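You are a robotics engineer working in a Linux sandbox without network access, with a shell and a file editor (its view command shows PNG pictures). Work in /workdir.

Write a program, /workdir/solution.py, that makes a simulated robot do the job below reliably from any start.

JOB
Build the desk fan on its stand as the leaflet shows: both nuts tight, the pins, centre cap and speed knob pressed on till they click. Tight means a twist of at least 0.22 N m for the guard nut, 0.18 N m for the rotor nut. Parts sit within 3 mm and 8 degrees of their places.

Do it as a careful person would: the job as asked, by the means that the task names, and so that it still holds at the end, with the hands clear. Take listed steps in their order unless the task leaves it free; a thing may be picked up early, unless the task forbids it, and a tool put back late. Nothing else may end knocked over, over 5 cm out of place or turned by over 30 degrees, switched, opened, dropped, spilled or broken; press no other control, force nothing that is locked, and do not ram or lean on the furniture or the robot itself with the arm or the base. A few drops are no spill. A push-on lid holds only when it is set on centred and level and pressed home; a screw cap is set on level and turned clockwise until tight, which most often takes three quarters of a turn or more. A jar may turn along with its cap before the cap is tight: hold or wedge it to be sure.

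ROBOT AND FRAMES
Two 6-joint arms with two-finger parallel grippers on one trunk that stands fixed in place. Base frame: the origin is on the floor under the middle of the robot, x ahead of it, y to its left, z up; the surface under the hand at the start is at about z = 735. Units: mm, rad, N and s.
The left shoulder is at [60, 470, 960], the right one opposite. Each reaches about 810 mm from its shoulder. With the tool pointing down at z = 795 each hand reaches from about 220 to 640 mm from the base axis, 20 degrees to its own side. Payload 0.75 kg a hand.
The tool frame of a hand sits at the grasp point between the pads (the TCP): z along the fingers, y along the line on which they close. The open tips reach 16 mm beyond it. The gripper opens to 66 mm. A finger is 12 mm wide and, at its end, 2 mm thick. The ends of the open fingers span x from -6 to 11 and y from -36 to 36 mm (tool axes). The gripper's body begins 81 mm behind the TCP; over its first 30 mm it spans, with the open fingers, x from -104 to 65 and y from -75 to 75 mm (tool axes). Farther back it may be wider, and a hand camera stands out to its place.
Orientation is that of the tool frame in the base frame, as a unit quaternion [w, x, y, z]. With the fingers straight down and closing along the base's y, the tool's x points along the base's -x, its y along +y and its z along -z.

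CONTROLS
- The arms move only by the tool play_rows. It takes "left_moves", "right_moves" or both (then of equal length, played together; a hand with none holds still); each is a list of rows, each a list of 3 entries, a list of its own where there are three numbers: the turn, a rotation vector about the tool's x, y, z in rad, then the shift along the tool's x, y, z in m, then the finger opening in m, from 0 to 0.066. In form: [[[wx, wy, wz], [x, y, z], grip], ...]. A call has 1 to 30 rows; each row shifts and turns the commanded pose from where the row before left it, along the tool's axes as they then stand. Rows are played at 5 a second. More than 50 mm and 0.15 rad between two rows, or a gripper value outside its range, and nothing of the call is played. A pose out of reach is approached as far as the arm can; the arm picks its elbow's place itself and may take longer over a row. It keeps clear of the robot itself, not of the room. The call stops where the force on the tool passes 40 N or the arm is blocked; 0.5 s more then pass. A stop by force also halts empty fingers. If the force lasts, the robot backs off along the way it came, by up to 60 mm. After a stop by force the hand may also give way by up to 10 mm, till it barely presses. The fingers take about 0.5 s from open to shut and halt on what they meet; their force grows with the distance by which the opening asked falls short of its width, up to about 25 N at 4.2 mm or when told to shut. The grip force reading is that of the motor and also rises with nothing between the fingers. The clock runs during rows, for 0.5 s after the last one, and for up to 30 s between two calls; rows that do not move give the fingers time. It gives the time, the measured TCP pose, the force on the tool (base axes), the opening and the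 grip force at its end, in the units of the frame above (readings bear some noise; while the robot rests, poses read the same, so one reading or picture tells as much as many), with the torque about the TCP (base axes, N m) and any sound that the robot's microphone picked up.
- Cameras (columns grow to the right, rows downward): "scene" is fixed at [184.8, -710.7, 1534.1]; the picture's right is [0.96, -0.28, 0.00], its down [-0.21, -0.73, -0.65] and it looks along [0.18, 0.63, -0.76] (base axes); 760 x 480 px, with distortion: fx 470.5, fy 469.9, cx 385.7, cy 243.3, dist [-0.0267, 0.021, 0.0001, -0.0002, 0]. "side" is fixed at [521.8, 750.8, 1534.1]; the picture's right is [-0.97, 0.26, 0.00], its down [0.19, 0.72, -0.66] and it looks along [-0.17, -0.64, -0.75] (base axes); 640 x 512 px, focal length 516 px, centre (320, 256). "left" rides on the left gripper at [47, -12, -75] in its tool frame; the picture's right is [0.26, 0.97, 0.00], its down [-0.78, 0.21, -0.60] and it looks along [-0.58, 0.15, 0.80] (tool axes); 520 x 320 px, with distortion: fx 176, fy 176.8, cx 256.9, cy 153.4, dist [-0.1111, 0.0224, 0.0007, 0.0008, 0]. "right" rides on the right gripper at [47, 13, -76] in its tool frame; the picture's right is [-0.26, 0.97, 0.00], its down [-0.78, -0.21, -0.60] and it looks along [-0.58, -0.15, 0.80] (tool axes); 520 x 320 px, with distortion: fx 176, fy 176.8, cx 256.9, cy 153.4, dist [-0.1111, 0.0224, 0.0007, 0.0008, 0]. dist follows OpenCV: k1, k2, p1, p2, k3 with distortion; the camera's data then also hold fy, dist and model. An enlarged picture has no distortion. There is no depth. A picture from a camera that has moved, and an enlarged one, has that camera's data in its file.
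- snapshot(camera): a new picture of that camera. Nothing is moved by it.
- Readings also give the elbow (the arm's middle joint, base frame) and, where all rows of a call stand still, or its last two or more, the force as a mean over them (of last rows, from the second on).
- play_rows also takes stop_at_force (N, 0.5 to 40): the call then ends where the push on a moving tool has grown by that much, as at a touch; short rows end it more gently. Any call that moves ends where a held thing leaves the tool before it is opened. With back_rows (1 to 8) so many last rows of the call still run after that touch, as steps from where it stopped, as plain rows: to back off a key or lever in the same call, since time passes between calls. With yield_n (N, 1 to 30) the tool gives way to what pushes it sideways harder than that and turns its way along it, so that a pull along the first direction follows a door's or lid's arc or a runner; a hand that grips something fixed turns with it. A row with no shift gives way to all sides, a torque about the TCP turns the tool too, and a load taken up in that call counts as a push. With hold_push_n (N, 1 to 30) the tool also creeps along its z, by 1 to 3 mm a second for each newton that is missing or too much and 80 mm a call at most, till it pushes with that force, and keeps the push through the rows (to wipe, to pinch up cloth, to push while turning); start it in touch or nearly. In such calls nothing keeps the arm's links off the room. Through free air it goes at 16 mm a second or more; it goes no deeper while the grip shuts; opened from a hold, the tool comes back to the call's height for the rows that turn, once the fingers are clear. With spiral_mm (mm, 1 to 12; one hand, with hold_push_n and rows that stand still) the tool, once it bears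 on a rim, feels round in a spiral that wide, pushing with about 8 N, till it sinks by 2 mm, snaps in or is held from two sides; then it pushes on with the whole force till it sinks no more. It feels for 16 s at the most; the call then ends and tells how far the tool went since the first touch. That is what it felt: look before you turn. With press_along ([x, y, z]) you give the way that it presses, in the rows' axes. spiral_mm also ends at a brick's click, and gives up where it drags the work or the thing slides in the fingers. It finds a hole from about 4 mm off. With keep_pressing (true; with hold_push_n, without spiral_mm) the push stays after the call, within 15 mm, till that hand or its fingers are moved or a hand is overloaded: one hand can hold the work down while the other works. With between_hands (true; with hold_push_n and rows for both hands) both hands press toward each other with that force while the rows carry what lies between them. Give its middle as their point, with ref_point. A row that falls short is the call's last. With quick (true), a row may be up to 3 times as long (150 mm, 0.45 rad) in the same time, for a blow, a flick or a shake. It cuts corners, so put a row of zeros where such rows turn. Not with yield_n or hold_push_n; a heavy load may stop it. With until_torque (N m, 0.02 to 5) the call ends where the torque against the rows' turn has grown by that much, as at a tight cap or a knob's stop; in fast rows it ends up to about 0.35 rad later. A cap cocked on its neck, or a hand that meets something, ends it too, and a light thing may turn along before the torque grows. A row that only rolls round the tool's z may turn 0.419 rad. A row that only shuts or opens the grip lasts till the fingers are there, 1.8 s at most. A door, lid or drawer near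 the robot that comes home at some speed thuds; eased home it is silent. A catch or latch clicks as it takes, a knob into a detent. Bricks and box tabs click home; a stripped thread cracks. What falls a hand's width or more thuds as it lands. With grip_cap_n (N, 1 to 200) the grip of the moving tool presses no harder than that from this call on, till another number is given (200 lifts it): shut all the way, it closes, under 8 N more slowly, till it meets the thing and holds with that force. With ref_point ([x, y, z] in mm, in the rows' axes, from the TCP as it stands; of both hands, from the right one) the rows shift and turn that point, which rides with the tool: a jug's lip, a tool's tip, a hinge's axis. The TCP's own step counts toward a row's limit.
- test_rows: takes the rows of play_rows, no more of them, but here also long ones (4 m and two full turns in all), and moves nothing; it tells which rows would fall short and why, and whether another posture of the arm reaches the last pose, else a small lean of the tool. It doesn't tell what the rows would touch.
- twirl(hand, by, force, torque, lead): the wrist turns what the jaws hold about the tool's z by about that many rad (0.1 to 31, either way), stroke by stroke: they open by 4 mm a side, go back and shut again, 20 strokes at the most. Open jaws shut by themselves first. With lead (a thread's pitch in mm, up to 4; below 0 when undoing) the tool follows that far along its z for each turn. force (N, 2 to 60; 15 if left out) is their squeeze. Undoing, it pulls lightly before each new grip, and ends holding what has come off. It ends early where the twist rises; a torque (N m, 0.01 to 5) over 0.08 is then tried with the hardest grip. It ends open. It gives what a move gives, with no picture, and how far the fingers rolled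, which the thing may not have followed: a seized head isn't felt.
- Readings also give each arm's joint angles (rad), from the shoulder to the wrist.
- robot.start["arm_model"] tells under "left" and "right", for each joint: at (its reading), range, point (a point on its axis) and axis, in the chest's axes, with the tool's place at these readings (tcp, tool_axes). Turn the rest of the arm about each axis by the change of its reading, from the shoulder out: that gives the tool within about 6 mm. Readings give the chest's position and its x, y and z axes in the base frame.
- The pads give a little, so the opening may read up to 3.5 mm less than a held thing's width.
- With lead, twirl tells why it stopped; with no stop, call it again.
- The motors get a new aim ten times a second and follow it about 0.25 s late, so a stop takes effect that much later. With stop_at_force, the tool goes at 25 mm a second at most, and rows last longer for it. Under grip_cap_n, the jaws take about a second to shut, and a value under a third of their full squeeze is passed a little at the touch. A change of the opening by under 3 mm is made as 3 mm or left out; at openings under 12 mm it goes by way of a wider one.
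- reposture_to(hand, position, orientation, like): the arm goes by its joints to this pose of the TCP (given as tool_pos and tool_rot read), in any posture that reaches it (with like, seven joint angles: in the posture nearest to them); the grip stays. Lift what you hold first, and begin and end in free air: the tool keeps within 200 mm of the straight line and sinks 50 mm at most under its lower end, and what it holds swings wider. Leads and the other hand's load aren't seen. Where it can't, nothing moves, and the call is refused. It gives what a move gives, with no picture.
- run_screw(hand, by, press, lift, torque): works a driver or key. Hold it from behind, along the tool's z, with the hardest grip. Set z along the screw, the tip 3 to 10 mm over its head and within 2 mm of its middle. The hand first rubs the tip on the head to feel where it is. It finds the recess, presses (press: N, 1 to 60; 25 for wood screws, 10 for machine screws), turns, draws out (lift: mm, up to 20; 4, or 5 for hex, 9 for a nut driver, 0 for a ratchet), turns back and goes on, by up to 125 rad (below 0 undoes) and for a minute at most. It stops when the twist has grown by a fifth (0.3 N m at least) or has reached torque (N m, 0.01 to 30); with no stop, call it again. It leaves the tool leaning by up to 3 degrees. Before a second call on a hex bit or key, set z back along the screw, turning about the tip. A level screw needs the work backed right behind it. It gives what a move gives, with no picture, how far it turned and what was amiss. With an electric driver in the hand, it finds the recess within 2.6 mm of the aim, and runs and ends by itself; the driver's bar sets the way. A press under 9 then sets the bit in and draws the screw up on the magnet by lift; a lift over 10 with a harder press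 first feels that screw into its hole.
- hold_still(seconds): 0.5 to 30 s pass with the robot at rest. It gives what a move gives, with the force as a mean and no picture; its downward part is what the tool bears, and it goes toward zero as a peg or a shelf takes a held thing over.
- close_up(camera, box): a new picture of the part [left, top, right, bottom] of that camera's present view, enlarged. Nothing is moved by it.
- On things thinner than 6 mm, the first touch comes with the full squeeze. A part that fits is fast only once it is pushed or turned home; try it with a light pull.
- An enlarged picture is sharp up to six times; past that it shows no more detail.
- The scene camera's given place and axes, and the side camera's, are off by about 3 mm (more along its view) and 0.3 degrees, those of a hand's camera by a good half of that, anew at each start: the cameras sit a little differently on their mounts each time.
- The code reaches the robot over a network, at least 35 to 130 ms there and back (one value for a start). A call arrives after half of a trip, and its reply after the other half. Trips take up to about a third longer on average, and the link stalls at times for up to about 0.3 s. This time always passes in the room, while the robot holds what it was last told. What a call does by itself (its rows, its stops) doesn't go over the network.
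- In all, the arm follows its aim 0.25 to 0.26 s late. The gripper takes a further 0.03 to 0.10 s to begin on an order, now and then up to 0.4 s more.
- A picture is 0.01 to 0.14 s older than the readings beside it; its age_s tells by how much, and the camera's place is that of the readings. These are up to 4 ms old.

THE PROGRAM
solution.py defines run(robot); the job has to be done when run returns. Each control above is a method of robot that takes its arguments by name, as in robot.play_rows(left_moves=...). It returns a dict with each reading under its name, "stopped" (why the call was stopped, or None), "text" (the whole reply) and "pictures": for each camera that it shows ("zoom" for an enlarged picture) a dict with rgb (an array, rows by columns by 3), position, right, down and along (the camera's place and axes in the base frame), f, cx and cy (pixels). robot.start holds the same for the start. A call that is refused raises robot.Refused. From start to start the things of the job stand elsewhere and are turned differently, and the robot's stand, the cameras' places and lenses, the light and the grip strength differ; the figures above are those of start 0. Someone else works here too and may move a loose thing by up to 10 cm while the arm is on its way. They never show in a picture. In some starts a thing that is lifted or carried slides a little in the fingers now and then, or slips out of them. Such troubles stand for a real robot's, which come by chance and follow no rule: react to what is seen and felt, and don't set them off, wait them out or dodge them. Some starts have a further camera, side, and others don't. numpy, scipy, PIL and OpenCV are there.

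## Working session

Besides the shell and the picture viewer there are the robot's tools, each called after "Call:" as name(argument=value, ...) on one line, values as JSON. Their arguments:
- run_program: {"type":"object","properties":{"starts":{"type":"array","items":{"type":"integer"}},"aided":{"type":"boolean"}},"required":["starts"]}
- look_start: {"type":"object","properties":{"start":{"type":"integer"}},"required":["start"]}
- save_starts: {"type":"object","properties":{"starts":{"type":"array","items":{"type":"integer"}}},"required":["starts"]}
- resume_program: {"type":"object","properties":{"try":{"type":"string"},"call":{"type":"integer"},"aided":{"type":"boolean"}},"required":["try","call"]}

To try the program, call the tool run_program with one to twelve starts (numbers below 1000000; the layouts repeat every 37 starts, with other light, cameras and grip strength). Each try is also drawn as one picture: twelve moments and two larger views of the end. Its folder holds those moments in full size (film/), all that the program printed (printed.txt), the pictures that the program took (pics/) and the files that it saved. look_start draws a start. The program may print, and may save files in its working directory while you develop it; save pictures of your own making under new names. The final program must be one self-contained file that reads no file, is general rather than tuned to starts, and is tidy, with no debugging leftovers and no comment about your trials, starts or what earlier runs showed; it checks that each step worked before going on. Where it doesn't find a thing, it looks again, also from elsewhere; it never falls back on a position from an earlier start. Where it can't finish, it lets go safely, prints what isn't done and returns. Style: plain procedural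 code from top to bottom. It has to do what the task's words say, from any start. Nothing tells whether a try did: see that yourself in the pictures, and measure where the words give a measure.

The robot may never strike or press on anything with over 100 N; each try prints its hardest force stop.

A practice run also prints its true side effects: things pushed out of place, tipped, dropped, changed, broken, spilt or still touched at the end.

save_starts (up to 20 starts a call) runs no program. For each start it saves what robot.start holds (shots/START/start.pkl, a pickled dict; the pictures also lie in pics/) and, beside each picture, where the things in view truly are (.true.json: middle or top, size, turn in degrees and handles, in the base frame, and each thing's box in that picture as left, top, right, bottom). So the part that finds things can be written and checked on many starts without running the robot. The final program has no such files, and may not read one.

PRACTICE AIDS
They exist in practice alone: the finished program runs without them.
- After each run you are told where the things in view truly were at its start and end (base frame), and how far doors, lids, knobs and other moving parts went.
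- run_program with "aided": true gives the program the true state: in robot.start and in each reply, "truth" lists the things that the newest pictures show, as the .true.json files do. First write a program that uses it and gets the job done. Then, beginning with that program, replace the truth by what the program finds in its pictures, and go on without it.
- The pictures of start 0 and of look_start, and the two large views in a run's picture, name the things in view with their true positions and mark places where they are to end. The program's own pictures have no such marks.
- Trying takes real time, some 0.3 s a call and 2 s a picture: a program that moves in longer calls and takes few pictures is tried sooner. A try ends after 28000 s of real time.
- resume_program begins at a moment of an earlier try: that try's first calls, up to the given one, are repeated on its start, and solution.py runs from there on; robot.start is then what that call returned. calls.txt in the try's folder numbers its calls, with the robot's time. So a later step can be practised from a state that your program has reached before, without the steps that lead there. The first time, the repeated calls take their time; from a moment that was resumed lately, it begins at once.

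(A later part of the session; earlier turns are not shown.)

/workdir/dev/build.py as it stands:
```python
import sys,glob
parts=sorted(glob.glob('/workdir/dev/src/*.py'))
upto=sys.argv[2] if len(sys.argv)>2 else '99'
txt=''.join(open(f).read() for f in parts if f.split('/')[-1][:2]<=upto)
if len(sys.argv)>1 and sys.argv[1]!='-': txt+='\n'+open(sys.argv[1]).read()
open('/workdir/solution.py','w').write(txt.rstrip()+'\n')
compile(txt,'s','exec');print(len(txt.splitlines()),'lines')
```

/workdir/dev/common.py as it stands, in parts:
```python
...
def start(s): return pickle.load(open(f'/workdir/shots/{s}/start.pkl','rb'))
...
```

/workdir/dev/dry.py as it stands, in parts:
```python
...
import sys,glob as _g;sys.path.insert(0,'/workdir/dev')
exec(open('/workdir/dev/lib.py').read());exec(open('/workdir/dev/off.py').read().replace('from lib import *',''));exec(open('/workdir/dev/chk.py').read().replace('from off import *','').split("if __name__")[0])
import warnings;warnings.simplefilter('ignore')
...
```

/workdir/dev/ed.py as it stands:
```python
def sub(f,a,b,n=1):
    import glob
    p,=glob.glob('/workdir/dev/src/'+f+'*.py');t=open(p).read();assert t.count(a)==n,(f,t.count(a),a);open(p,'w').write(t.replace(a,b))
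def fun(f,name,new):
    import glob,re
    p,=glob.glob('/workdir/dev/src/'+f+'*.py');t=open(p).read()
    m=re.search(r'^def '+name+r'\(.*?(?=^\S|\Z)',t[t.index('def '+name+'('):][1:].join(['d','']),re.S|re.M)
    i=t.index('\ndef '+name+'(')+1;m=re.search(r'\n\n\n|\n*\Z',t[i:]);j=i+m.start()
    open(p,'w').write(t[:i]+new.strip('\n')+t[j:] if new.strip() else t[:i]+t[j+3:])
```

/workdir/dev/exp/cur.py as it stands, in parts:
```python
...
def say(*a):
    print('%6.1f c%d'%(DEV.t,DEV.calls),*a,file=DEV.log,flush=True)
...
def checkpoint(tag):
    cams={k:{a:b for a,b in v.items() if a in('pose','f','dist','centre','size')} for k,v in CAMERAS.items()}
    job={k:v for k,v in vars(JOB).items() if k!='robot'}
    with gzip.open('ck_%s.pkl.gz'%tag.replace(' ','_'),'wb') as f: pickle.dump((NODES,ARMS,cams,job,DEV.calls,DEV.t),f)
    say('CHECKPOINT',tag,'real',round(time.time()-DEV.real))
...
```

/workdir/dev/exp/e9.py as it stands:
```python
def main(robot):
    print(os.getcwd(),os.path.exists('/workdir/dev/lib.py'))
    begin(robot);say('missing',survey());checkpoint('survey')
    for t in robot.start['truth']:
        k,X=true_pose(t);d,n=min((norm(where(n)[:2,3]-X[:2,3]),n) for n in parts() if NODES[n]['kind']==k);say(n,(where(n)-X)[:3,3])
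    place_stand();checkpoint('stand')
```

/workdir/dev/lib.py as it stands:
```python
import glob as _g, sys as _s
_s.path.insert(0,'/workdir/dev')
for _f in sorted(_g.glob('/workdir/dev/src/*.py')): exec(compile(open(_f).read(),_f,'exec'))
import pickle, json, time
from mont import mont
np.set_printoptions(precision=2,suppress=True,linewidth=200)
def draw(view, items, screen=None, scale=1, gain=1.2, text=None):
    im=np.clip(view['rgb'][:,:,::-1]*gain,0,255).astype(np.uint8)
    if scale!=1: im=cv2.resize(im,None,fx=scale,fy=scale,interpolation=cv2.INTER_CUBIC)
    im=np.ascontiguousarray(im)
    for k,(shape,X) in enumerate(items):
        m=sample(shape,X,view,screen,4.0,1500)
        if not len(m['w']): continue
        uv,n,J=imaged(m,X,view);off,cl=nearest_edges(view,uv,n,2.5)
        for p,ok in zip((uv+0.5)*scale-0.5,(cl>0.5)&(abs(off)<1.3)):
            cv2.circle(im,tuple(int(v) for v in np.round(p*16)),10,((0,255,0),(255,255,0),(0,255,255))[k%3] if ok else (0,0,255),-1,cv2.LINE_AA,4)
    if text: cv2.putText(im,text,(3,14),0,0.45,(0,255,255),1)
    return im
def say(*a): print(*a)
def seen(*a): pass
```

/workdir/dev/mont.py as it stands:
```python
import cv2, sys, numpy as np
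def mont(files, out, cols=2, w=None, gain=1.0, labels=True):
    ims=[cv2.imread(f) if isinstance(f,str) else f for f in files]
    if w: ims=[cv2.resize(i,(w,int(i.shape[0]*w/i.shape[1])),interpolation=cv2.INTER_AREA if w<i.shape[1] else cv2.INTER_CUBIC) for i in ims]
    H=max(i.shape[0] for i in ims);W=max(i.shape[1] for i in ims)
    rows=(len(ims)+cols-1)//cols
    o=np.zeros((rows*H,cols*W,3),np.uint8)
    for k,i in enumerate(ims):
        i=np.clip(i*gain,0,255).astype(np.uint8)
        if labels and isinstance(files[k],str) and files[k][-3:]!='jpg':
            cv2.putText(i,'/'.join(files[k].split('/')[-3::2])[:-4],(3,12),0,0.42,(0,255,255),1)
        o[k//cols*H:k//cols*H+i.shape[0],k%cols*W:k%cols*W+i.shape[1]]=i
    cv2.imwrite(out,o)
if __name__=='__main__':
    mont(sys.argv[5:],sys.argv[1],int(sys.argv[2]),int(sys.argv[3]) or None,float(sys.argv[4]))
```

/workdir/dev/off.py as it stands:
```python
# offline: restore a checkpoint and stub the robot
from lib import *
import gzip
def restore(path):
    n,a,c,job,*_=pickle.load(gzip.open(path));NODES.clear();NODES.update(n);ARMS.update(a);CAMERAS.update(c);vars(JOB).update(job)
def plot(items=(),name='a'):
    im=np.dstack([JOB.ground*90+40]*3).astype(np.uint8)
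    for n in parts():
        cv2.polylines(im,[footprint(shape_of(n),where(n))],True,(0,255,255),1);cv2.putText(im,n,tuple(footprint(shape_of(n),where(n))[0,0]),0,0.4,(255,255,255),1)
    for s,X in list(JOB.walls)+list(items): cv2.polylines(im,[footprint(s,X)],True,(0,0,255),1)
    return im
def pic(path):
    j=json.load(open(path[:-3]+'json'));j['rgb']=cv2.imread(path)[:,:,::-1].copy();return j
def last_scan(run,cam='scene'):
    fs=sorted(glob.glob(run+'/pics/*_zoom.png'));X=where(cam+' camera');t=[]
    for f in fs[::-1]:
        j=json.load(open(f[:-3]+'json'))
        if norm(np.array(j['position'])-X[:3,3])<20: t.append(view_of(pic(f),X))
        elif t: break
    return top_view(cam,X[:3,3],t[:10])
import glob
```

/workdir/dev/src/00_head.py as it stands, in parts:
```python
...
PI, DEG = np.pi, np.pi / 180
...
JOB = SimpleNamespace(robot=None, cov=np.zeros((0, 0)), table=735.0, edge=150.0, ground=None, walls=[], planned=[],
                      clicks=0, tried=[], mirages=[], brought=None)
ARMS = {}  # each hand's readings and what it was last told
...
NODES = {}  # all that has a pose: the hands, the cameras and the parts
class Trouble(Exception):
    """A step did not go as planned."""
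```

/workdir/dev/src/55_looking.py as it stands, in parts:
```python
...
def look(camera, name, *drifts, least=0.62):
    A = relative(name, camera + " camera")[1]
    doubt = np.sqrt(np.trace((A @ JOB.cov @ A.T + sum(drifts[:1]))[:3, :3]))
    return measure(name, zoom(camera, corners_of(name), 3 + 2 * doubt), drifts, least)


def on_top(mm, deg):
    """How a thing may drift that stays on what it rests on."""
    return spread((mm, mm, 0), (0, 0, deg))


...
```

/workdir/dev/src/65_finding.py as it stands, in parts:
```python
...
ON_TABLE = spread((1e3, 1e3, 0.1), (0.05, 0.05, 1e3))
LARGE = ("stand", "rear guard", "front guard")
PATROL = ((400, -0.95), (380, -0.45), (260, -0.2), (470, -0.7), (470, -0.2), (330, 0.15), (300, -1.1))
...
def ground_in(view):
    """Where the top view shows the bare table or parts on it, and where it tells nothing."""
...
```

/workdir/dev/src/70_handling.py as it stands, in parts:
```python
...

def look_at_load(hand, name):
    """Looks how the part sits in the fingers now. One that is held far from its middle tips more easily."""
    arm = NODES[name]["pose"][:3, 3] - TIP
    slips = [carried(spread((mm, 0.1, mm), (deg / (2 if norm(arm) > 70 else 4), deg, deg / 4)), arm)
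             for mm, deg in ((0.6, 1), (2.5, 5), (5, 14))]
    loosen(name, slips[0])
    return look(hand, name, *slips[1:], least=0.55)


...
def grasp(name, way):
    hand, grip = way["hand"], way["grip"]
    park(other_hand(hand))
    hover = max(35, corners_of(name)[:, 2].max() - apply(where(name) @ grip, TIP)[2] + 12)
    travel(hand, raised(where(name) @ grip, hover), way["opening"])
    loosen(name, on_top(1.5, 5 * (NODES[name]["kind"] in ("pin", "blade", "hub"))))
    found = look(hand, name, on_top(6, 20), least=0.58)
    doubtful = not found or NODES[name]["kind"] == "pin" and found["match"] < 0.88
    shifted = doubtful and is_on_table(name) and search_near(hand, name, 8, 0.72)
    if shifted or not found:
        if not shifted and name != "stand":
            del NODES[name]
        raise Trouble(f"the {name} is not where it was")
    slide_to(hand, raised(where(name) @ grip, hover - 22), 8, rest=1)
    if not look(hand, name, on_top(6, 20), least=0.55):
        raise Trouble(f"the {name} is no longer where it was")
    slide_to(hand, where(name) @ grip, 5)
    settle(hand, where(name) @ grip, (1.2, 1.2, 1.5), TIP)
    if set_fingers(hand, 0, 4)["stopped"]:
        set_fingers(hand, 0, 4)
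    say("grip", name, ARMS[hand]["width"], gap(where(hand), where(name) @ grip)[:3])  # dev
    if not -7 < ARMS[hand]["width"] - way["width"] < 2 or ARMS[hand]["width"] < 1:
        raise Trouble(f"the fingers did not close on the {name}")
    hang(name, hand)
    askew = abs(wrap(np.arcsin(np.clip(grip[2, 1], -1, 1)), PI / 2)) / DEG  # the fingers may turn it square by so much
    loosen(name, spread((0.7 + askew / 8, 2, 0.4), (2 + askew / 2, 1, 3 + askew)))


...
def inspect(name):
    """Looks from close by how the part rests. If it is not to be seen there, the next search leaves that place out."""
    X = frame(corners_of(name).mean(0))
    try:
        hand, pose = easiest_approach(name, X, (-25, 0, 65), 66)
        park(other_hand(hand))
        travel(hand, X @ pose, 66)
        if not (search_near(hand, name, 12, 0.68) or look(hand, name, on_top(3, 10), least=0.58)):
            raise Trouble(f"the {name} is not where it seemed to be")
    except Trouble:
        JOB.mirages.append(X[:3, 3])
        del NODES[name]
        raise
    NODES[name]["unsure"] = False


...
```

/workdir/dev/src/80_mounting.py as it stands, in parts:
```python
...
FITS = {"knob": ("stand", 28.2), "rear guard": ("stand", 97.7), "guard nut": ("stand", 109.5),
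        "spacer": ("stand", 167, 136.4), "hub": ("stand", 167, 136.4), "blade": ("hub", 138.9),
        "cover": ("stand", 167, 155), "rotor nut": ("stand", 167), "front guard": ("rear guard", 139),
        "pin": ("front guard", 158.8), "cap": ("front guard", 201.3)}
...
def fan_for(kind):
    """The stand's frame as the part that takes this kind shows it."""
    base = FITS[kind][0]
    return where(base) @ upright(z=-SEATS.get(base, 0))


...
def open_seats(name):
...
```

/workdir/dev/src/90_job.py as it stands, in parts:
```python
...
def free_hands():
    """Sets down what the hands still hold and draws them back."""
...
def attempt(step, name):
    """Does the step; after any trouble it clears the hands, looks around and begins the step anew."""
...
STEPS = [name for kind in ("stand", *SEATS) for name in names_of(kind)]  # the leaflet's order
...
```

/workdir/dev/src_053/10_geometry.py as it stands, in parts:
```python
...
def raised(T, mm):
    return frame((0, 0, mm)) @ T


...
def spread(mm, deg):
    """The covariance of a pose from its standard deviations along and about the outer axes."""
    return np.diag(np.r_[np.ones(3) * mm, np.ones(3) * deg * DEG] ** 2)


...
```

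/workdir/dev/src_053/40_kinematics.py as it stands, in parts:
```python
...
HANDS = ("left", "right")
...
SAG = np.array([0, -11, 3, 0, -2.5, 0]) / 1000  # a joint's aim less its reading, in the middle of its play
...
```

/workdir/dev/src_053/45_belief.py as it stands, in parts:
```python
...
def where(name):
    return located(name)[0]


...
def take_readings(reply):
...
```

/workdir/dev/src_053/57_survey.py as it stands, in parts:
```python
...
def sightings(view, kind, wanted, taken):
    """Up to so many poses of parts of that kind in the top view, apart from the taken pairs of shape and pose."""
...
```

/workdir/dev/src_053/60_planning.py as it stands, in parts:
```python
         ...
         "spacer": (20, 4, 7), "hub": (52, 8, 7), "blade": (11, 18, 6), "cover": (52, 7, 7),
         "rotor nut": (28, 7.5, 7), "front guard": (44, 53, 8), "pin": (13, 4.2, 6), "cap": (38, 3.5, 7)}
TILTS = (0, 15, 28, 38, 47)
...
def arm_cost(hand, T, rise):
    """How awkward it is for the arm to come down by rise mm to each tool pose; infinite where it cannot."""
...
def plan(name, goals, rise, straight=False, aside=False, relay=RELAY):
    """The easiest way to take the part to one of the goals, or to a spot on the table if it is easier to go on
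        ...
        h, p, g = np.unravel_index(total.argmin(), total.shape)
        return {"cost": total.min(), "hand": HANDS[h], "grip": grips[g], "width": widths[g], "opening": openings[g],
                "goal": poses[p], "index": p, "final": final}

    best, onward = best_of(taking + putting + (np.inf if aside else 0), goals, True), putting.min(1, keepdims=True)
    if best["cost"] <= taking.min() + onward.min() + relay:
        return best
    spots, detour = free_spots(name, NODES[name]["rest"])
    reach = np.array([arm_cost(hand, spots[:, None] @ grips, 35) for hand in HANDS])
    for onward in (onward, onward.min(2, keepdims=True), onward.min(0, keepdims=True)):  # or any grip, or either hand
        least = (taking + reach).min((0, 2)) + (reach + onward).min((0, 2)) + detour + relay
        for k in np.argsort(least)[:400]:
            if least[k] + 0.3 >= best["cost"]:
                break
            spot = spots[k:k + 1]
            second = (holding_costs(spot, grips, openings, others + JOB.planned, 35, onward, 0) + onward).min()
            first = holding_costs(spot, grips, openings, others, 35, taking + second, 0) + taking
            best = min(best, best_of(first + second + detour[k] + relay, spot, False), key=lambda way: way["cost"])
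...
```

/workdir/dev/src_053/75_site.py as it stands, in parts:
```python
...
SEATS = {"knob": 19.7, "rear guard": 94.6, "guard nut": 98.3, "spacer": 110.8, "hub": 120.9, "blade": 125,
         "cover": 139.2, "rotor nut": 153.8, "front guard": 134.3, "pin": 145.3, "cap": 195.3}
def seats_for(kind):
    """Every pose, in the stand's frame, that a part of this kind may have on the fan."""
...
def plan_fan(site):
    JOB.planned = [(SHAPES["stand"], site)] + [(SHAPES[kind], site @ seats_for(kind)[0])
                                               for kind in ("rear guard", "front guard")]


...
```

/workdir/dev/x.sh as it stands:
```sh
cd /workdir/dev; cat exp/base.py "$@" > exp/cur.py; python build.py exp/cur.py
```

```bash
cd /workdir; python - <<'E'
import glob,re
rows=[]
for f in sorted(glob.glob('runs/03[13]_*/log.txt')+glob.glob('runs/04[3579]_*/log.txt')+glob.glob('runs/05[034]_*/log.txt')):
    L=open(f).read().split('\n'); tilt=None
    for i,l in enumerate(L):
        if 'PLAN front guard' in l: tilt=l.split('tilt')[-1].strip(); hand=l.split()[5]
        if 'ASIDE front guard' in l: tilt='aside'
        if 'grip front guard' in l:
            nxt=L[i+1:i+4]; lost=any('left the tool' in x for x in nxt)
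            see=[x for x in nxt if 'front guard m' in x]
            rows.append((lost,f[5:-8],tilt,l.split('front guard')[1],see[0].split('front guard')[1] if see else '', see[1].split('front guard')[1] if len(see)>1 else ''))
for r in sorted(rows,key=lambda r:(-r[0],r[2])): print(*r)
E
```

```text
True 033_start7 [0. 0.]  42.0 [ 0.11 -0.55 -0.43]  m0.83 n558 s0  [ 0.2  0.8 -0.1] [-0.  -0.  -0.3] 
True 049_start199 [0. 0.]  41.9 [ 0.3  -0.31  0.12]  m0.82 n632 s0  [ 0.1  0.5 -0.6] [ 0.1 -0.1  0.1] 
True 054_start109 [28. 28.]  42.0 [ 0.   -1.18  0.66]  m0.86 n542 s0  [ 0.5  0.6 -0. ] [-0.2 -0.   0. ] 
True 054_start35 [28. 28.]  42.1 [ 0.34 -0.06  1.41]  
True 045_start8 [38. 38.]  41.9 [ 0.13 -0.31  1.38]  
True 045_start8 [38. 38.]  41.9 [0.37 0.04 1.04]  
True 050_start26 [38. 38.]  42.0 [-0.43 -1.    0.4 ]  
True 050_start26 [38. 38.]  42.0 [-0.07 -0.25 -0.38]  m0.81 n604 s0  [0.1 0.3 0.2] [-0.2 -0.5  0.1] 
False 031_start16 [0. 0.]  41.9 [ 0.44 -0.57  0.11]  m0.82 n628 s0  [-0.3  0.7 -0.2] [ 0. -0.  0.]  m0.77 n626 s0  [ 0. -0. -0.] [0. 0. 0.]
False 031_start47 [0. 0.]  42.3 [-0.64  0.7   0.75]  m0.82 n563 s0  [ 0.4 -0.6  0.1] [ 0.4 -0.5 -0. ]  m0.72 n563 s0  [ 0.1 -0.1  0. ] [-0.1 -0.1 -0. ]
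False 031_start49 [0. 0.]  42.1 [0.22 0.23 0.44]  m0.84 n621 s0  [0.3 0.3 0.4] [0.1 0.1 0.2]  m0.77 n623 s0  [ 0. -0.  0.] [ 0. -0.  0.]
False 031_start51 [0. 0.]  42.0 [ 0.22 -0.25  1.21]  m0.83 n620 s0  [-0.1  0.4 -0.6] [ 0.   0.1 -0.2]  m0.79 n622 s0  [ 0.   0.  -0.1] [ 0.1 -0.   0. ]
False 033_start0 [0. 0.]  41.9 [-0.99  0.49 -0.78]  m0.81 n631 s0  [ 0.4 -1.2 -0.2] [-0.1 -0.   0.2]  m0.76 n629 s0  [ 0.1  0.  -0.1] [ 0. -0.  0.]
False 033_start49 [0. 0.]  42.1 [-0.08  0.36 -0.13]  m0.85 n565 s0  [ 0.7 -0.1  0. ] [ 0.2 -0.4  0. ]  m0.76 n565 s0  [ 0. -0. -0.] [-0.   0.1  0. ]
False 033_start7 [0. 0.]  41.8 [ 0.27 -0.39 -0.12]  m0.80 n633 s0  [ 0.5  0.3 -0.2] [-0.  -0.  -0.4]  m0.74 n634 s0  [-0. -0. -0.] [-0.  0.  0.]
False 043_start14 [0. 0.]  42.1 [-1.01  0.14  0.15]  m0.84 n625 s0  [ 0.9 -0.1 -0. ] [ 0.1 -0.1 -0.1]  m0.78 n619 s5  [ 0.1  0.  -5.7] [-0.   0.1  2.1]
False 045_start47 [0. 0.]  42.0 [-0.63  0.2  -0.18]  m0.79 n608 s0  [ 0.2  0.1 -0.2] [ 0.1 -0.1 -0.1]  m0.70 n605 s0  [0.1 0.2 0.1] [-0.1  0.1 -0.1]
False 045_start51 [0. 0.]  42.0 [ 1.45 -0.03  1.03]  m0.84 n620 s0  [-0.6  0.5 -0.5] [ 0.1 -0.1  0.1]  m0.80 n620 s0  [ 0.   0.  -0.1] [-0. -0.  0.]
False 045_start86 [0. 0.]  42.0 [-0.3  -0.13  0.79]  m0.84 n624 s0  [-0.1 -0.1 -0.3] [-0.   0.1  0.1]  m0.78 n624 s0  [ 0.  -0.  -0.1] [0. 0. 0.]
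False 047_start116 [0. 0.]  42.2 [1.8  0.55 2.36]  m0.81 n614 s0  [-0.6  0.1 -0.1] [ 0.1 -0.2 -0. ]  m0.77 n616 s0  [-0.  0. -0.] [0.  0.1 0.1]
False 047_start16 [0. 0.]  42.1 [0.38 0.   0.64]  m0.81 n619 s0  [-0.6 -0.3  0.1] [ 0.2 -0.1 -0. ]  m0.79 n619 s0  [-0. -0.  0.] [-0.   0.1  0. ]
False 047_start44 [0. 0.]  42.0 [ 0.34 -0.03  0.57]  m0.88 n567 s0  [ 0.2  0.2 -0.5] [ 0.2 -0.3  0. ]  m0.81 n570 s0  [ 0.   0.  -0.2] [0. 0. 0.]
False 047_start49 [0. 0.]  42.1 [0.5  0.27 1.84]  m0.86 n564 s0  [ 0.3 -0.1 -0.3] [-0.  -0.   0.1]  m0.76 n565 s1  [ 0.1  0.  -0.1] [-0.1  0.2  0. ]
False 047_start74 [0. 0.]  41.8 [ 0.69 -0.36  0.22]  m0.84 n629 s0  [-0.1  0.6 -0.2] [-0.  -0.1  0. ]  m0.80 n627 s0  [0. 0. 0.] [0.  0.1 0. ]
False 047_start77 [0. 0.]  42.1 [ 0.15 -0.6   0.69]  m0.81 n622 s0  [ 0.2  0.9 -0.1] [ 0. -0.  0.]  m0.77 n620 s0  [-0.  0. -0.] [-0. -0.  0.]
False 049_start189 [0. 0.]  42.0 [ 0.22 -0.06  0.57]  m0.85 n623 s0  [ 0.3  0.4 -0.3] [ 0.   0.  -0.2]  m0.80 n622 s0  [ 0.  -0.  -0.1] [ 0. -0.  0.]
False 049_start192 [0. 0.]  42.2 [ 0.95 -0.43  1.36]  m0.85 n572 s0  [-0.   0.8 -0.3] [ 0.1 -0.2  0. ]  m0.77 n574 s0  [ 0.1  0.  -0.1] [0.1 0.  0. ]
False 049_start195 [0. 0.]  42.0 [-0.44  0.81 -0.78]  m0.83 n604 s1  [ 0.9 -0.8  0.3] [ 0.1 -0.1  0. ]  m0.74 n604 s0  [ 0.  -0.   0.1] [-0.   0.1  0. ]
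False 049_start199 [0. 0.]  41.9 [-0.6   0.12  0.4 ]  m0.81 n633 s0  [ 0.8  0.2 -0.3] [-0.  0.  0.]  m0.79 n629 s0  [ 0.1  0.  -0.1] [-0. -0.  0.]
False 049_start201 [0. 0.]  42.0 [1.45 1.77 0.27]  m0.82 n612 s1  [-0.9 -1.1  0.1] [ 0.  -0.1  0.2]  m0.79 n614 s0  [-0.1 -0.1  0. ] [0.  0.1 0.1]
False 050_start22 [0. 0.]  42.1 [0.18 0.51 0.81]  m0.81 n631 s0  [ 0.2 -0.2 -0.2] [ 0.1 -0.1 -0.1]  m0.80 n630 s0  [ 0.   0.  -0.1] [0. 0. 0.]
False 050_start27 [0. 0.]  41.9 [-1.23  0.81 -1.17]  m0.81 n621 s0  [-0.1 -0.7 -0.2] [-0.2  0.1 -0. ]  m0.77 n620 s0  [0.1 0.  0. ] [-0.   0.1  0. ]
False 050_start28 [0. 0.]  42.0 [0.29 0.29 0.1 ]  m0.85 n577 s0  [ 0.3 -0.2 -0.4] [-0.1 -0.1  0. ]  m0.77 n579 s0  [ 0.   0.  -0.1] [0. 0. 0.]
False 050_start30 [0. 0.]  42.2 [0.69 0.06 0.79]  m0.85 n608 s0  [ 0.  -0.3 -0.5] [-0.1 -0.2  0.1]  m0.77 n603 s0  [ 0.1  0.1 -0.1] [-0.1  0.1 -0.1]
False 050_start31 [0. 0.]  42.0 [-0.76  0.21 -0.61]  m0.83 n625 s0  [ 0.5 -0.3 -0.4] [ 0.2 -0.4 -0. ]  m0.76 n624 s0  [ 0.1 -0.  -0.1] [0. 0. 0.]
False 053_start35 [0. 0.]  41.9 [ 0.99  0.79 -0.34]  m0.81 n629 s0  [-0.9 -0.7 -0.3] [-0.1 -0.  -0.1]  m0.79 n610 s14  [-18.5  -9.    3.2] [-9.4 19.2  0. ]
False 054_start234 [0. 0.]  42.0 [-0.18  0.46 -0.36]  m0.85 n626 s0  [ 0.1 -0.4 -0.2] [ 0.2 -0.1  0.1]  m0.77 n625 s0  [-0.  -0.  -0.1] [-0.   0.1 -0. ]
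False 054_start236 [0. 0.]  41.9 [ 0.39 -0.82  0.43]  m0.80 n625 s0  [ 0.1  0.2 -0.3] [-0.1 -0.   0.1]  m0.76 n644 s8  [10.  14.6 -1.6] [14.4 -9.7  0.2]
False 054_start70 [0. 0.]  42.0 [0.54 0.9  1.56]  m0.86 n574 s0  [-0.2 -0.6 -0.3] [ 0.1 -0.1  0. ]  m0.79 n573 s0  [ 0.   0.  -0.1] [0.  0.1 0. ]
False 054_start71 [0. 0.]  42.0 [0.34 0.06 0.33]  m0.84 n619 s0  [ 0.2 -0.  -0. ] [ 0.  -0.2 -0.1]  m0.77 n621 s0  [-0.1 -0.  -0.1] [-0.   0.1  0. ]
False 031_start11 [15. 15.]  42.0 [-0.78  0.45 -1.2 ]  m0.82 n537 s1  [ 1.2 -0.6  0.1] [-0.1 -0.1 -0.1]  m0.78 n538 s0  [-0.  -0.  -0.1] [-0.1  0.1  0. ]
False 031_start15 [15. 15.]  41.9 [ 0.27  0.43 -0.54]  m0.82 n618 s0  [-0.2 -0.5 -0.3] [ 0.  -0.2 -0.3]  m0.81 n618 s0  [ 0.  0. -0.] [-0.  0.  0.]
False 031_start54 [15. 15.]  42.0 [-0.96  0.08 -0.87]  m0.81 n605 s0  [ 0.3 -0.3 -0.3] [ 0.   0.  -0.2]  m0.75 n604 s0  [0.1 0.1 0.1] [0.2 0.  0. ]
False 031_start78 [15. 15.]  42.0 [0.58 0.61 1.05]  m0.82 n601 s0  [ 0.5  0.  -0.4] [ 0.1 -0.  -0. ]  m0.81 n601 s0  [ 0.1  0.1 -0.1] [-0.   0.1  0. ]
False 031_start79 [15. 15.]  41.9 [ 0.26 -0.62  1.16]  m0.84 n600 s1  [ 0.3  1.  -0.4] [ 0.5 -0.7  0.2]  m0.81 n601 s0  [ 0.1  0.  -0.1] [0. 0. 0.]
False 033_start115 [15. 15.]  42.0 [0.16 0.6  2.11]  m0.80 n601 s1  [ 0.9  0.1 -0.5] [ 0.3 -0.2 -0.2]  m0.77 n601 s0  [ 0.1  0.  -0.3] [0.1 0.  0. ]
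False 033_start116 [15. 15.]  42.2 [0.07 0.93 0.33]  m0.80 n619 s0  [ 0.6 -0.3 -0.5] [ 0.4 -0.5 -0.3]  m0.77 n618 s0  [ 0.1  0.1 -0.2] [-0. -0. -0.]
False 043_start5 [15. 15.]  41.9 [-0.93 -0.47 -0.14]  m0.85 n615 s1  [ 1.2  0.4 -0. ] [ 0.  -0.3  0. ]  m0.80 n616 s0  [ 0.  -0.  -0.1] [0.  0.1 0. ]
False 049_start200 [15. 15.]  41.8 [-0.92 -0.95 -0.98]  m0.84 n616 s0  [ 0.1  0.1 -0.2] [ 0.1 -0.   0.1]  m0.81 n613 s0  [ 0.   0.1 -0.1] [0. 0. 0.]
False 050_start21 [15. 15.]  42.2 [0.67 0.52 2.21]  m0.85 n593 s0  [ 0.5 -0.4  0.3] [-0.  -0.1 -0.1]  m0.77 n595 s0  [ 0.  -0.   0.2] [0.1 0.1 0. ]
False 050_start23 [15. 15.]  42.0 [ 1.1  -0.07  1.29]  m0.80 n605 s0  [0.  0.3 0.3] [ 0.1 -0.1  0.1]  m0.74 n601 s0  [-0.  -0.1  0.2] [ 0.2 -0.1  0.1]
False 050_start29 [15. 15.]  42.1 [-0.64  0.91  0.9 ]  m0.78 n619 s1  [ 0.4 -1.1 -0.7] [-0.   0.2  0. ]  m0.78 n617 s0  [ 0.1 -0.  -0.1] [0. 0. 0.]
False 053_start123456 [15. 15.]  42.0 [ 0.41 -0.11 -0.69]  m0.82 n616 s1  [-0.3  0.4  0.8] [ 0.2 -0.1 -0.2]  m0.77 n617 s0  [-0.1 -0.1  0.2] [-0.   0.1  0.1]
False 053_start4321 [15. 15.]  41.8 [ 0.73  0.07 -0.42]  m0.74 n616 s0  [ 0.1  0.4 -0.8] [0.  0.  0.1]  m0.74 n616 s0  [ 0.1  0.  -0.3] [-0.   0.1  0. ]
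False 054_start103 [15. 15.]  42.0 [0.25 1.83 0.29]  m0.82 n620 s0  [ 0.5 -1.2 -0.2] [0.1 0.1 0.1]  m0.81 n621 s0  [-0.1  0.   0. ] [0. 0. 0.]
False 054_start239 [15. 15.]  42.1 [-0.46  0.09  0.57]  m0.81 n615 s0  [ 0.5 -0.   0.3] [-0.  -0.1 -0. ]  m0.80 n615 s0  [ 0.  -0.   0.1] [0.1 0.  0. ]
False 054_start35 [15. 15.]  42.1 [-0.56 -1.49 -0.13]  m0.84 n581 s1  [ 0.4  1.3 -0.3] [ 0.1 -0.  -0. ]  m0.84 n577 s0  [ 0.1  0.  -0.2] [-0.  0.  0.]
False 054_start66 [15. 15.]  41.9 [-0.25 -0.61 -0.47]  m0.80 n615 s0  [ 0.4  0.4 -0.7] [ 0.1 -0.3  0. ]  m0.81 n614 s0  [ 0.1  0.  -0.2] [0.  0.1 0. ]
False 031_start13 [28. 28.]  42.0 [ 0.89 -0.69  0.43]  m0.86 n602 s0  [-0.8  0.2 -0.2] [ 0.1 -0.1  0. ]  m0.84 n604 s0  [-0.1 -0.   0. ] [-0. -0.  0.]
False 031_start80 [28. 28.]  42.1 [ 0.17 -0.32  1.49]  m0.79 n554 s0  [ 0.1 -0.1 -0.3] [-0.1  0.   0.1]  m0.75 n554 s0  [ 0.1  0.2 -0.1] [-0.2  0.  -0.2]
False 033_start117 [28. 28.]  42.1 [-0.44 -0.75  0.78]  m0.85 n590 s1  [0.8 1.  0. ] [ 0.3 -0.3  0.1]  m0.84 n594 s2  [-0.1  0.1 -3. ] [ 0.   0.2 -1.8]
False 033_start3 [28. 28.]  42.1 [-0.39 -0.19  0.91]  m0.83 n604 s0  [0.3 0.3 0.1] [ 0.  -0.2  0.3]  m0.80 n604 s0  [ 0.  -0.1 -0.1] [ 0. -0.  0.]
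False 043_start12 [28. 28.]  42.2 [-1.06  0.81  0.78]  m0.82 n590 s0  [ 1.3 -0.3  0.1] [ 0.2 -0.1  0. ]  m0.79 n589 s0  [-0. -0. -0.] [-0. -0. -0.]
False 043_start151 [28. 28.]  42.0 [-0.35 -0.42 -0.91]  m0.85 n591 s0  [0.5 0.2 0. ] [ 0.4 -0.3 -0.1]  m0.81 n587 s0  [-0.1 -0.   0. ] [-0.  0.  0.]
False 043_start154 [28. 28.]  41.9 [0.26 0.3  0.43]  m0.81 n590 s0  [-0.   0.9  0.1] [0.3 0.1 0.3]  m0.80 n588 s0  [ 0.1  0.  -0. ] [-0.  0.  0.]
False 043_start165 [28. 28.]  41.8 [0.51 0.88 1.14]  m0.81 n591 s0  [-0.6  0.  -0.3] [0.1 0.  0.1]  m0.78 n592 s0  [-0.  0. -0.] [ 0.1 -0.  -0. ]
False 043_start202 [28. 28.]  41.8 [-1.2   0.22 -0.  ]  m0.86 n591 s0  [ 1.2 -0.1  0.1] [-0.1  0.  -0.1]  m0.86 n591 s0  [ 0.1 -0.1 -0. ] [ 0.1 -0.1 -0. ]
False 043_start6 [28. 28.]  42.0 [ 0.5  -0.54  0.57]  m0.82 n589 s0  [-0.5  0.5 -0.3] [ 0.2 -0.1  0.1]  m0.80 n590 s0  [ 0.   0.  -0.1] [ 0.  0. -0.]
False 047_start13 [28. 28.]  42.0 [ 0.32 -0.02  0.65]  m0.84 n604 s0  [-0.   0.1 -0.2] [ 0.3 -0.1 -0. ]  m0.83 n602 s0  [-0.1 -0.   0. ] [-0. -0. -0.]
False 047_start80 [28. 28.]  42.1 [-0.93  1.67  1.29]  m0.78 n588 s1  [ 1.  -1.5 -0.4] [ 0.  -0.   0.6]  m0.76 n587 s0  [-0.2 -0.   0. ] [-0.  0.  0.]
False 049_start11 [28. 28.]  42.1 [0.25 0.01 0.8 ]  m0.82 n553 s0  [ 0.   0.2 -0.1] [ 0.2  0.  -0.1]  m0.79 n559 s4  [-1.   1.5 -2.1] [0.8 1.4 2.2]
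False 049_start198 [28. 28.]  41.9 [-0.64 -0.47 -0.87]  m0.85 n600 s1  [0.7 0.9 0.8] [0.2 0.1 0.4]  m0.82 n602 s0  [-0.   0.   0.2] [ 0.1 -0.  -0.1]
False 049_start203 [28. 28.]  42.1 [0.21 0.83 0.78]  m0.85 n603 s0  [ 0.2  0.3 -0.2] [ 0.6 -0.1  0. ]  m0.83 n599 s0  [-0. -0. -0.] [ 0. -0.  0.]
False 054_start235 [28. 28.]  42.0 [ 0.02 -0.17  0.97]  m0.83 n604 s0  [ 0.1  0.2 -0.3] [0.1 0.  0.1]  m0.84 n607 s0  [-0.1 -0.1 -0. ] [-0.1  0.1  0. ]
False 054_start35 [28. 28.]  42.0 [-1.97  0.45  0.45]  m0.86 n517 s1  [ 2.1 -0.   0.1] [-0.3 -0.3  0.2]  m0.83 n523 s0  [ 0.1 -0.  -0.1] [ 0.1  0.  -0. ]
False 031_start8 [38. 38.]  41.9 [ 1.51 -0.67  1.13]  m0.78 n595 s0  [-0.   0.3  0.2] [-0.1 -0.5  0. ]  m0.82 n604 s4  [ 0.5  0.2 -0.3] [ 0.1 -0.5 -2.5]
False 033_start1 [38. 38.]  42.0 [-0.43 -0.17  0.38]  m0.78 n536 s0  [ 0.3 -0.2  0. ] [0.3 0.2 0.1]  m0.77 n540 s0  [-0.  -0.1  0.2] [ 0.2 -0.1  0. ]
False 033_start18 [38. 38.]  41.9 [0.01 1.43 0.89]  m0.83 n603 s0  [ 0.3 -0.4  0. ] [ 0.3 -0.1 -0.1]  m0.83 n603 s0  [ 0.  -0.1  0.1] [ 0.1 -0.1  0. ]
False 033_start19 [38. 38.]  42.1 [-0.28 -0.26  1.54]  m0.83 n594 s0  [ 0.3  0.4 -0. ] [-0.3 -0.4 -0.1]  m0.82 n595 s0  [ 0.1 -0.  -0.1] [ 0.  -0.1 -0. ]
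False 033_start9 [38. 38.]  42.0 [ 1.28 -0.55  0.13]  m0.76 n593 s1  [-1.2  0.4  0.6] [ 0.4 -0.3  0.3]  m0.75 n594 s0  [-0.  -0.   0.2] [ 0.2 -0.3  0. ]
False 043_start18 [38. 38.]  41.9 [-0.14 -0.12  0.1 ]  m0.84 n604 s0  [ 0.1  0.2 -0. ] [ 0.3 -0.2  0.3]  m0.82 n602 s0  [0.1 0.  0.1] [ 0.1 -0.1 -0.1]
False 043_start19 [38. 38.]  42.1 [-0.79 -1.33  1.2 ]  m0.81 n596 s1  [ 1.1  1.2 -0. ] [-0.4 -0.4 -0.1]  m0.81 n596 s0  [ 0.1 -0.1 -0.1] [-0. -0. -0.]
False 043_start4 [38. 38.]  42.2 [ 0.21 -0.18  0.29]  m0.81 n591 s0  [-0.2  0.1  0.6] [ 0.2 -0.1  0.4]  m0.81 n592 s0  [-0.  -0.1  0. ] [ 0.  -0.1  0. ]
False 045_start46 [38. 38.]  42.1 [-0.68 -0.48  0.69]  m0.75 n525 s0  [ 0.8 -0.7  0.2] [ 0.2  0.1 -0.5]  m0.74 n527 s0  [0.2 0.1 0.2] [ 0.3 -0.2 -0.1]
False 045_start8 [38. 38.]  42.0 [ 0.95 -0.3   1.27]  m0.76 n535 s0  [-1.  -0.  -0.2] [ 0.5 -0.  -0. ]  m0.74 n534 s0  [0.2 0.2 0.3] [ 0.3 -0.3 -0.1]
False 047_start8 [38. 38.]  41.9 [-0.34  0.6   0.41]  m0.79 n603 s1  [ 1.  -0.5  0.5] [ 0.  -0.4 -0.1]  m0.78 n603 s0  [ 0.2  0.  -0. ] [ 0.1 -0.1 -0. ]
False 047_start93 [38. 38.]  41.8 [ 0.71 -0.05  0.58]  m0.86 n541 s0  [-0.4  0.5 -0. ] [ 0.3 -0.1 -0. ]  m0.81 n540 s0  [-0.1 -0.  -0. ] [-0.1  0.1  0. ]
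False 049_start186 [38. 38.]  41.9 [ 1.35 -1.03 -0.05]  m0.75 n537 s1  [-1.7  0.5  0.4] [0.3 0.3 0.3]  m0.75 n527 s6  [ 0.6 -0.3 -1.2] [ 0.1 -0.8 -3.9]
False 049_start194 [38. 38.]  42.2 [-0.13 -0.53  1.03]  m0.77 n596 s0  [ 0.1 -0.1  0.2] [ 0.2 -0.2 -0.2]  m0.78 n597 s0  [-0.  -0.   0.1] [ 0.1 -0.1 -0. ]
False 050_start24 [38. 38.]  42.2 [-0.48 -0.19  0.85]  m0.85 n597 s0  [ 0.4 -0.4  0.6] [ 0.3 -0.1 -0.1]  m0.83 n595 s0  [-0.1 -0.1  0.1] [ 0. -0.  0.]
False 050_start25 [38. 38.]  41.8 [-1.3   0.33 -0.75]  m0.78 n532 s1  [ 1.6 -0.5 -0.3] [ 0.5 -0.3 -0.3]  m0.78 n535 s0  [ 0.  -0.   0.1] [ 0.1 -0.2 -0. ]
False 050_start26 [38. 38.]  42.0 [-0.81 -0.42 -0.36]  m0.80 n529 s0  [0.8 0.2 0.2] [-0.2 -0.5  0.2]  m0.75 n531 s0  [-0.1  0.1  0.1] [0.2 0.1 0.1]
False 054_start69 [38. 38.]  41.9 [-0.51  0.37  1.4 ]  m0.83 n595 s0  [ 0.5  0.  -0. ] [ 0.4 -0.2 -0.2]  m0.82 n596 s0  [ 0.1 -0.  -0. ] [ 0. -0. -0.]
False 054_start72 [38. 38.]  41.9 [-1.86 -0.66 -1.51]  m0.83 n538 s3  [1.5 1.3 1.8] [-0.3 -0.4 -0.3]  m0.84 n570 s11  [-0.2  3.9 -1.9] [0.3 1.4 4.6]
False 031_start15 [47. 47.]  41.9 [-0.19  0.48  0.04]  m0.80 n513 s0  [ 0.1  0.1 -0.4] [-0.2 -0.6 -0.1]  m0.81 n514 s1  [-0.2  0.2  0.1] [-0.1  0.2 -0. ]
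False 033_start2 [47. 47.]  41.9 [-1.41  0.5  -0.21]  m0.82 n567 s0  [ 1.1 -0.7  0.2] [ 0.3 -0.2 -0. ]  m0.83 n565 s0  [-0.1 -0.1  0.1] [ 0.1 -0.   0. ]
False 045_start15 [47. 47.]  42.2 [-1.05  0.46 -0.07]  m0.77 n512 s0  [ 0.8 -0.4  0.5] [0.2 0.2 0.2]  m0.78 n513 s0  [-0.1 -0.1  0.2] [ 0.1 -0.   0. ]
False 045_start17 [47. 47.]  42.2 [-1.05  0.16  0.2 ]  m0.84 n511 s0  [ 0.6 -0.8  0.1] [-0.9  0.  -0.3]  m0.83 n510 s0  [ 0.  -0.1  0. ] [-0.   0.2 -0.1]
False 045_start91 [47. 47.]  41.7 [-0.39 -1.24  1.15]  m0.78 n526 s0  [ 0.6  0.4 -0. ] [-0.4 -0.  -0.1]  m0.80 n527 s0  [-0.   0.  -0.1] [-0.1  0.1 -0. ]
False 047_start17 [47. 47.]  42.2 [-1.1   0.08  0.02]  m0.84 n513 s0  [0.3 0.2 0. ] [-0.5 -0.1  0.1]  m0.78 n514 s12  [ 0.8  0.4 -1.9] [-0.3 -0.5  0.8]
False 049_start200 [47. 47.]  41.8 [-1.16  0.41 -1.92]  m0.78 n505 s0  [ 0.5  0.1 -0.1] [-0.3 -0.4 -0.1]  m0.75 n508 s0  [ 0.1  0.  -0.1] [-0.2 -0.1  0. ]
False 047_start116 aside  42.2 [-1.4   0.08 -0.8 ]  m0.80 n631 s0  [ 0.9 -0.6 -0.1] [-0.   0.2  0. ]  m0.82 n630 s0  [ 0. -0. -0.] [-0.  -0.1  0. ]
False 049_start189 aside  42.0 [0.08 0.69 1.07]  m0.85 n624 s0  [ 0.1 -0.6 -0.5] [0.  0.  0.2]  m0.84 n626 s0  [ 0.1 -0.  -0.1] [-0. -0. -0.]
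```

```bash
cd /workdir; export OMP_NUM_THREADS=1; python - <<'E'
import sys; sys.path.insert(0,'/workdir/dev')
from ed import *
sub('60','''    reach = np.array([arm_cost(hand, spots[:, None] @ grips, 35) for hand in HANDS])
''','''    reach = np.hstack([[arm_cost(hand, some[:, None] @ grips, 35) for hand in HANDS]
                       for some in np.array_split(spots, 50)])
''')
sub('60','"front guard": (44, 53, 8)','"front guard": (44, 50.5, 8)')
E
cat > /tmp/mem.py <<'E'
exec(open('/workdir/dev/lib.py').read());exec(open('/workdir/dev/off.py').read().replace('from lib import *',''))
import tracemalloc
tracemalloc.start()
def peak(tag,f):
    tracemalloc.reset_peak();t=time.time();r=f();print(tag,'peak MB',tracemalloc.get_traced_memory()[1]//1e6,'s %.1f'%(time.time()-t));return r
restore('runs/054_start69/ck_pin_1.pkl.gz')
name='pin 2';kind='pin'
(base, gate, *_), seats = FITS[kind], open_seats(name)
way=peak('plan pin',lambda:plan(name, raised(fan_for(kind) @ seats, 4), gate - SEATS[kind] - 4 + 22));print(way['cost'])
restore('runs/054_start69/ck_survey.pkl.gz')
peak('site',choose_site)
plan_fan(where('stand'))
for name in ('pin 1','rear guard','cover'):
    kind=NODES[name]['kind']
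    peak('aside',lambda:plan(name, where('stand') @ seats_for(kind), 60, aside=True))
for s in (109,35,72,69,235):
    restore(f'runs/054_start{s}/ck_rotor_nut.pkl.gz');name=kind='front guard'
    (base, gate, *_), seats = FITS[kind], open_seats(name)
    way=plan(name, fan_for(kind) @ seats, gate - SEATS[kind] + 22);print(s,way['cost'],way['final'],np.arccos(-way['grip'][2,2])/DEG)
v=peak('scan',lambda:last_scan('runs/054_start69'))
peak('ground',lambda:ground_in(v))
peak('sight',lambda:sightings(v,'stand',1,[]))
peak('sight',lambda:sightings(v,'rear guard',1,[]))
E
python /tmp/mem.py; grep -h "PLAN front" runs/054_start{109,35,72,69,235}/log.txt | cut -c1-100 | awk 'NR==1||NR>8'
```

```text
plan pin peak MB 62.0 s 14.9
3.1151419836858625
SITE [521.47 140.87] 2 -> [399. 120.] -105 cost [18.76   inf 18.76] [0.48]
site peak MB 196.0 s 1.7
aside peak MB 39.0 s 5.4
aside peak MB 8.0 s 1.0
aside peak MB 22.0 s 1.1
109 2.3898630944772252 True 27.999999999999993
35 4.794148562462154 True 47.00000000000001
72 3.289411102333157 True 38.00000000000001
69 3.346579028331698 True 38.00000000000001
235 2.2959385303865494 True 27.999999999999993
scan peak MB 70.0 s 0.2
ground peak MB 46.0 s 0.1
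sight peak MB 48.0 s 0.1
sight peak MB 48.0 s 0.1
1108.2 c1038 PLAN front guard right cost 1.19 True [367.  87. 870.] tilt [28. 28.]
1124.5 c1223 PLAN front guard right cost 3.59 True [324. 202. 869.] tilt [47. 47.]
1151.0 c1264 PLAN front guard right cost 3.43 False [500. -40. 735.] tilt [15. 15.]
1187.1 c1283 PLAN front guard left cost 1.32 True [324. 202. 869.] tilt [28. 28.]
1218.5 c1334 PLAN front guard left cost 1.68 True [323. 202. 869.] tilt [28. 28.]
1102.5 c1184 PLAN front guard right cost 1.99 True [398. 104. 870.] tilt [38. 38.]
1266.5 c1161 PLAN front guard right cost 2.07 True [393. 125. 870.] tilt [38. 38.]
1035.1 c1004 PLAN front guard right cost 1.09 True [316. 103. 869.] tilt [28. 28.]
```

```bash
cd /workdir; cat dev/exp/e30.py; python - <<'E'
import sys; sys.path.insert(0,'/workdir/dev')
from ed import *
sub('70','''def look_at_load(hand, name):''','''def look_closely(hand, name):
    """Looks at a part that is to be taken. One that fits badly where it should rest may lean on something."""
    found = look(hand, name, on_top(6, 20), least=0.58)
    if not found or found["match"] < 0.68:
        return look(hand, name, spread(6, (5, 5, 20)), least=0.75) or found
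    return found


def look_at_load(hand, name):''')
sub('70','''    found = look(hand, name, on_top(6, 20), least=0.58)
    doubtful''','''    found = look_closely(hand, name)
    doubtful''')
sub('70','''or look(hand, name, on_top(3, 10), least=0.58)):''','''or look_closely(hand, name)):''')
E
cat > dev/exp/e31.py <<'E'
real_check=check_seat
LOST=set()
def check_seat(hand,name):
    if name in ('pin 1','cap') and name not in LOST and not JOB.clicks:
        LOST.add(name); del NODES[name]; raise Trouble('made to lose it')
    return real_check(hand,name)
def main(robot):
    restore(robot,'/workdir/runs/054_start109/ck_rotor_nut.pkl.gz')
    take_readings(robot.start)
    for h in HANDS: ARMS[h]['aim']=ARMS[h]['q']+(0 if h=='right' else SAG)
    del NODES['front guard']
    free_hands()
    for name in STEPS[STEPS.index('front guard'):]:
        say('=====',name);attempt(carry_out,name);checkpoint(name)
    free_hands();print('built')
E
dev/x.sh exp/e31.py; grep -h UNSEEN runs/054*/log.txt | awk '{printf "%s:%.3f ", $1, $4}'; echo; grep -l "NO SIDE" runs/054*/log.txt; grep "SEARCH stand" runs/054*/log.txt | cut -c1-140; grep -h SITE runs/054_start{35,72,109}/log.txt
```

```text
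def main(robot):
    restore(robot,'/workdir/runs/050_start20/ck_rear_guard.pkl.gz');take_readings(robot.start)
    for h in HANDS: ARMS[h]['aim']=ARMS[h]['q']+SAG;ARMS[h]['opening']=ARMS[h]['width']
    put_node('guard nut','stand',upright(z=106.1),spread((0.3,0.3,2),0.5))
    loosen('stand',on_top(4,2));JOB.clicks=0
    free_hands();take_stock()
    for name in STEPS[3:5]:
        say('=====',name);attempt(carry_out,name);checkpoint(name)
    free_hands()
2610 lines
47.4:0.000 43.5:0.000 66.0:0.000 67.7:0.089 72.6:0.086 78.3:0.045 84.4:0.045 91.7:0.033 98.5:0.033 105.4:0.000 76.2:0.165 76.2:0.003 42.5:0.000 60.4:0.080 60.4:0.000 44.4:0.000 88.1:0.021 92.7:0.021 99.1:0.014 105.3:0.014 112.6:0.014 119.9:0.014 127.0:0.006 45.5:0.001 44.1:0.000 44.6:0.000 
runs/054_start109/log.txt
runs/054_start234/log.txt
runs/054_start235/log.txt
runs/054_start69/log.txt
runs/054_start70/log.txt
runs/054_start235/log.txt:1388.5 c1295 SEARCH stand scene old m0.79 n213 best m0.81 n210 [ 0.4  -0.02  0.67] lean 0
runs/054_start35/log.txt:   8.1 c31 SEARCH stand side old m0.54 n752 best m0.90 n751 [-1.47  0.6  -0.29] lean 0
  60.4 c97 SITE [516.2   15.56] -99 -> [342. 200.] 165 cost [32.8  inf 32.8] [1.26]
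  44.6 c66 SITE [516.92  16.22] -99 -> [403. 100.] -105 cost [23.68   inf 23.68] [1.33]
  43.5 c63 SITE [516.64  16.65] -99 -> [406. 100.] -105 cost [23.65   inf 23.65] [1.34]
 126.8 c135 SITE [515.83  16.57] -99 -> [385.  80.] 165 cost [21.48   inf 21.48] [1.18]
```

Call:
resume_program(try="054_start109", call=1048, aided=true)

```text
start 109: the program ran to its end; ended at 1688 s after 571 calls; force stops 0; side effects: none; picture: runs/055_start109/film.png
truly, at the start (base frame, mm): fan stand middle [479.0, 20.0, 818.0], turned -99.0 degrees; rear guard middle [587.0, 224.0, 757.0], turned -99.0 degrees; brass spacer middle [454.0, 255.0, 740.0], turned -39.0 degrees; rotor hub middle [291.0, 126.0, 744.0], turned -85.0 degrees; fan blade middle [307.0, -128.0, 748.0], turned 147.0 degrees; fan blade middle [392.0, -134.0, 748.0], turned -87.0 degrees; fan blade middle [311.0, -9.0, 748.0], turned 47.0 degrees; fan blade middle [384.0, -276.0, 748.0], turned -85.0 degrees; hub cover middle [354.0, 474.0, 742.0], turned 102.0 degrees; front guard middle [559.0, -218.0, 768.0], turned 134.0 degrees; guard nut middle [383.0, 193.0, 741.0], turned -165.0 degrees; rotor nut middle [491.0, 419.0, 745.0], turned 6.0 degrees; guard pin middle [426.0, -444.0, 742.0], turned -132.0 degrees; guard pin middle [315.0, -270.0, 742.0], turned -127.0 degrees; guard pin middle [309.0, -321.0, 742.0], turned -89.0 degrees; guard pin middle [491.0, -383.0, 742.0], turned -31.0 degrees
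truly, at the end (base frame, mm): fan stand middle [374.0, 120.0, 818.0], turned 157.0 degrees; rear guard middle [360.0, 87.0, 852.0], turned -113.0 degrees; brass spacer middle [360.0, 87.0, 851.0], turned -89.0 degrees; rotor hub middle [360.0, 88.0, 865.0], turned -118.0 degrees; fan blade middle [399.0, 63.0, 873.0], turned -26.0 degrees; fan blade middle [336.0, 49.0, 873.0], turned -116.0 degrees; fan blade middle [386.0, 126.0, 873.0], turned 62.0 degrees; fan blade middle [321.0, 112.0, 873.0], turned 154.0 degrees; hub cover middle [360.0, 87.0, 881.0], turned 35.0 degrees; front guard middle [360.0, 88.0, 904.0], turned 157.0 degrees; guard nut middle [360.0, 88.0, 839.0], turned -168.0 degrees; rotor nut middle [360.0, 88.0, 899.0], turned -61.0 degrees; guard pin middle [397.0, -6.0, 880.0], turned -87.0 degrees; guard pin middle [267.0, 50.0, 880.0], turned -140.0 degrees; guard pin middle [323.0, 180.0, 880.0], turned 71.0 degrees; guard pin middle [453.0, 125.0, 881.0], turned 72.0 degrees
built
```

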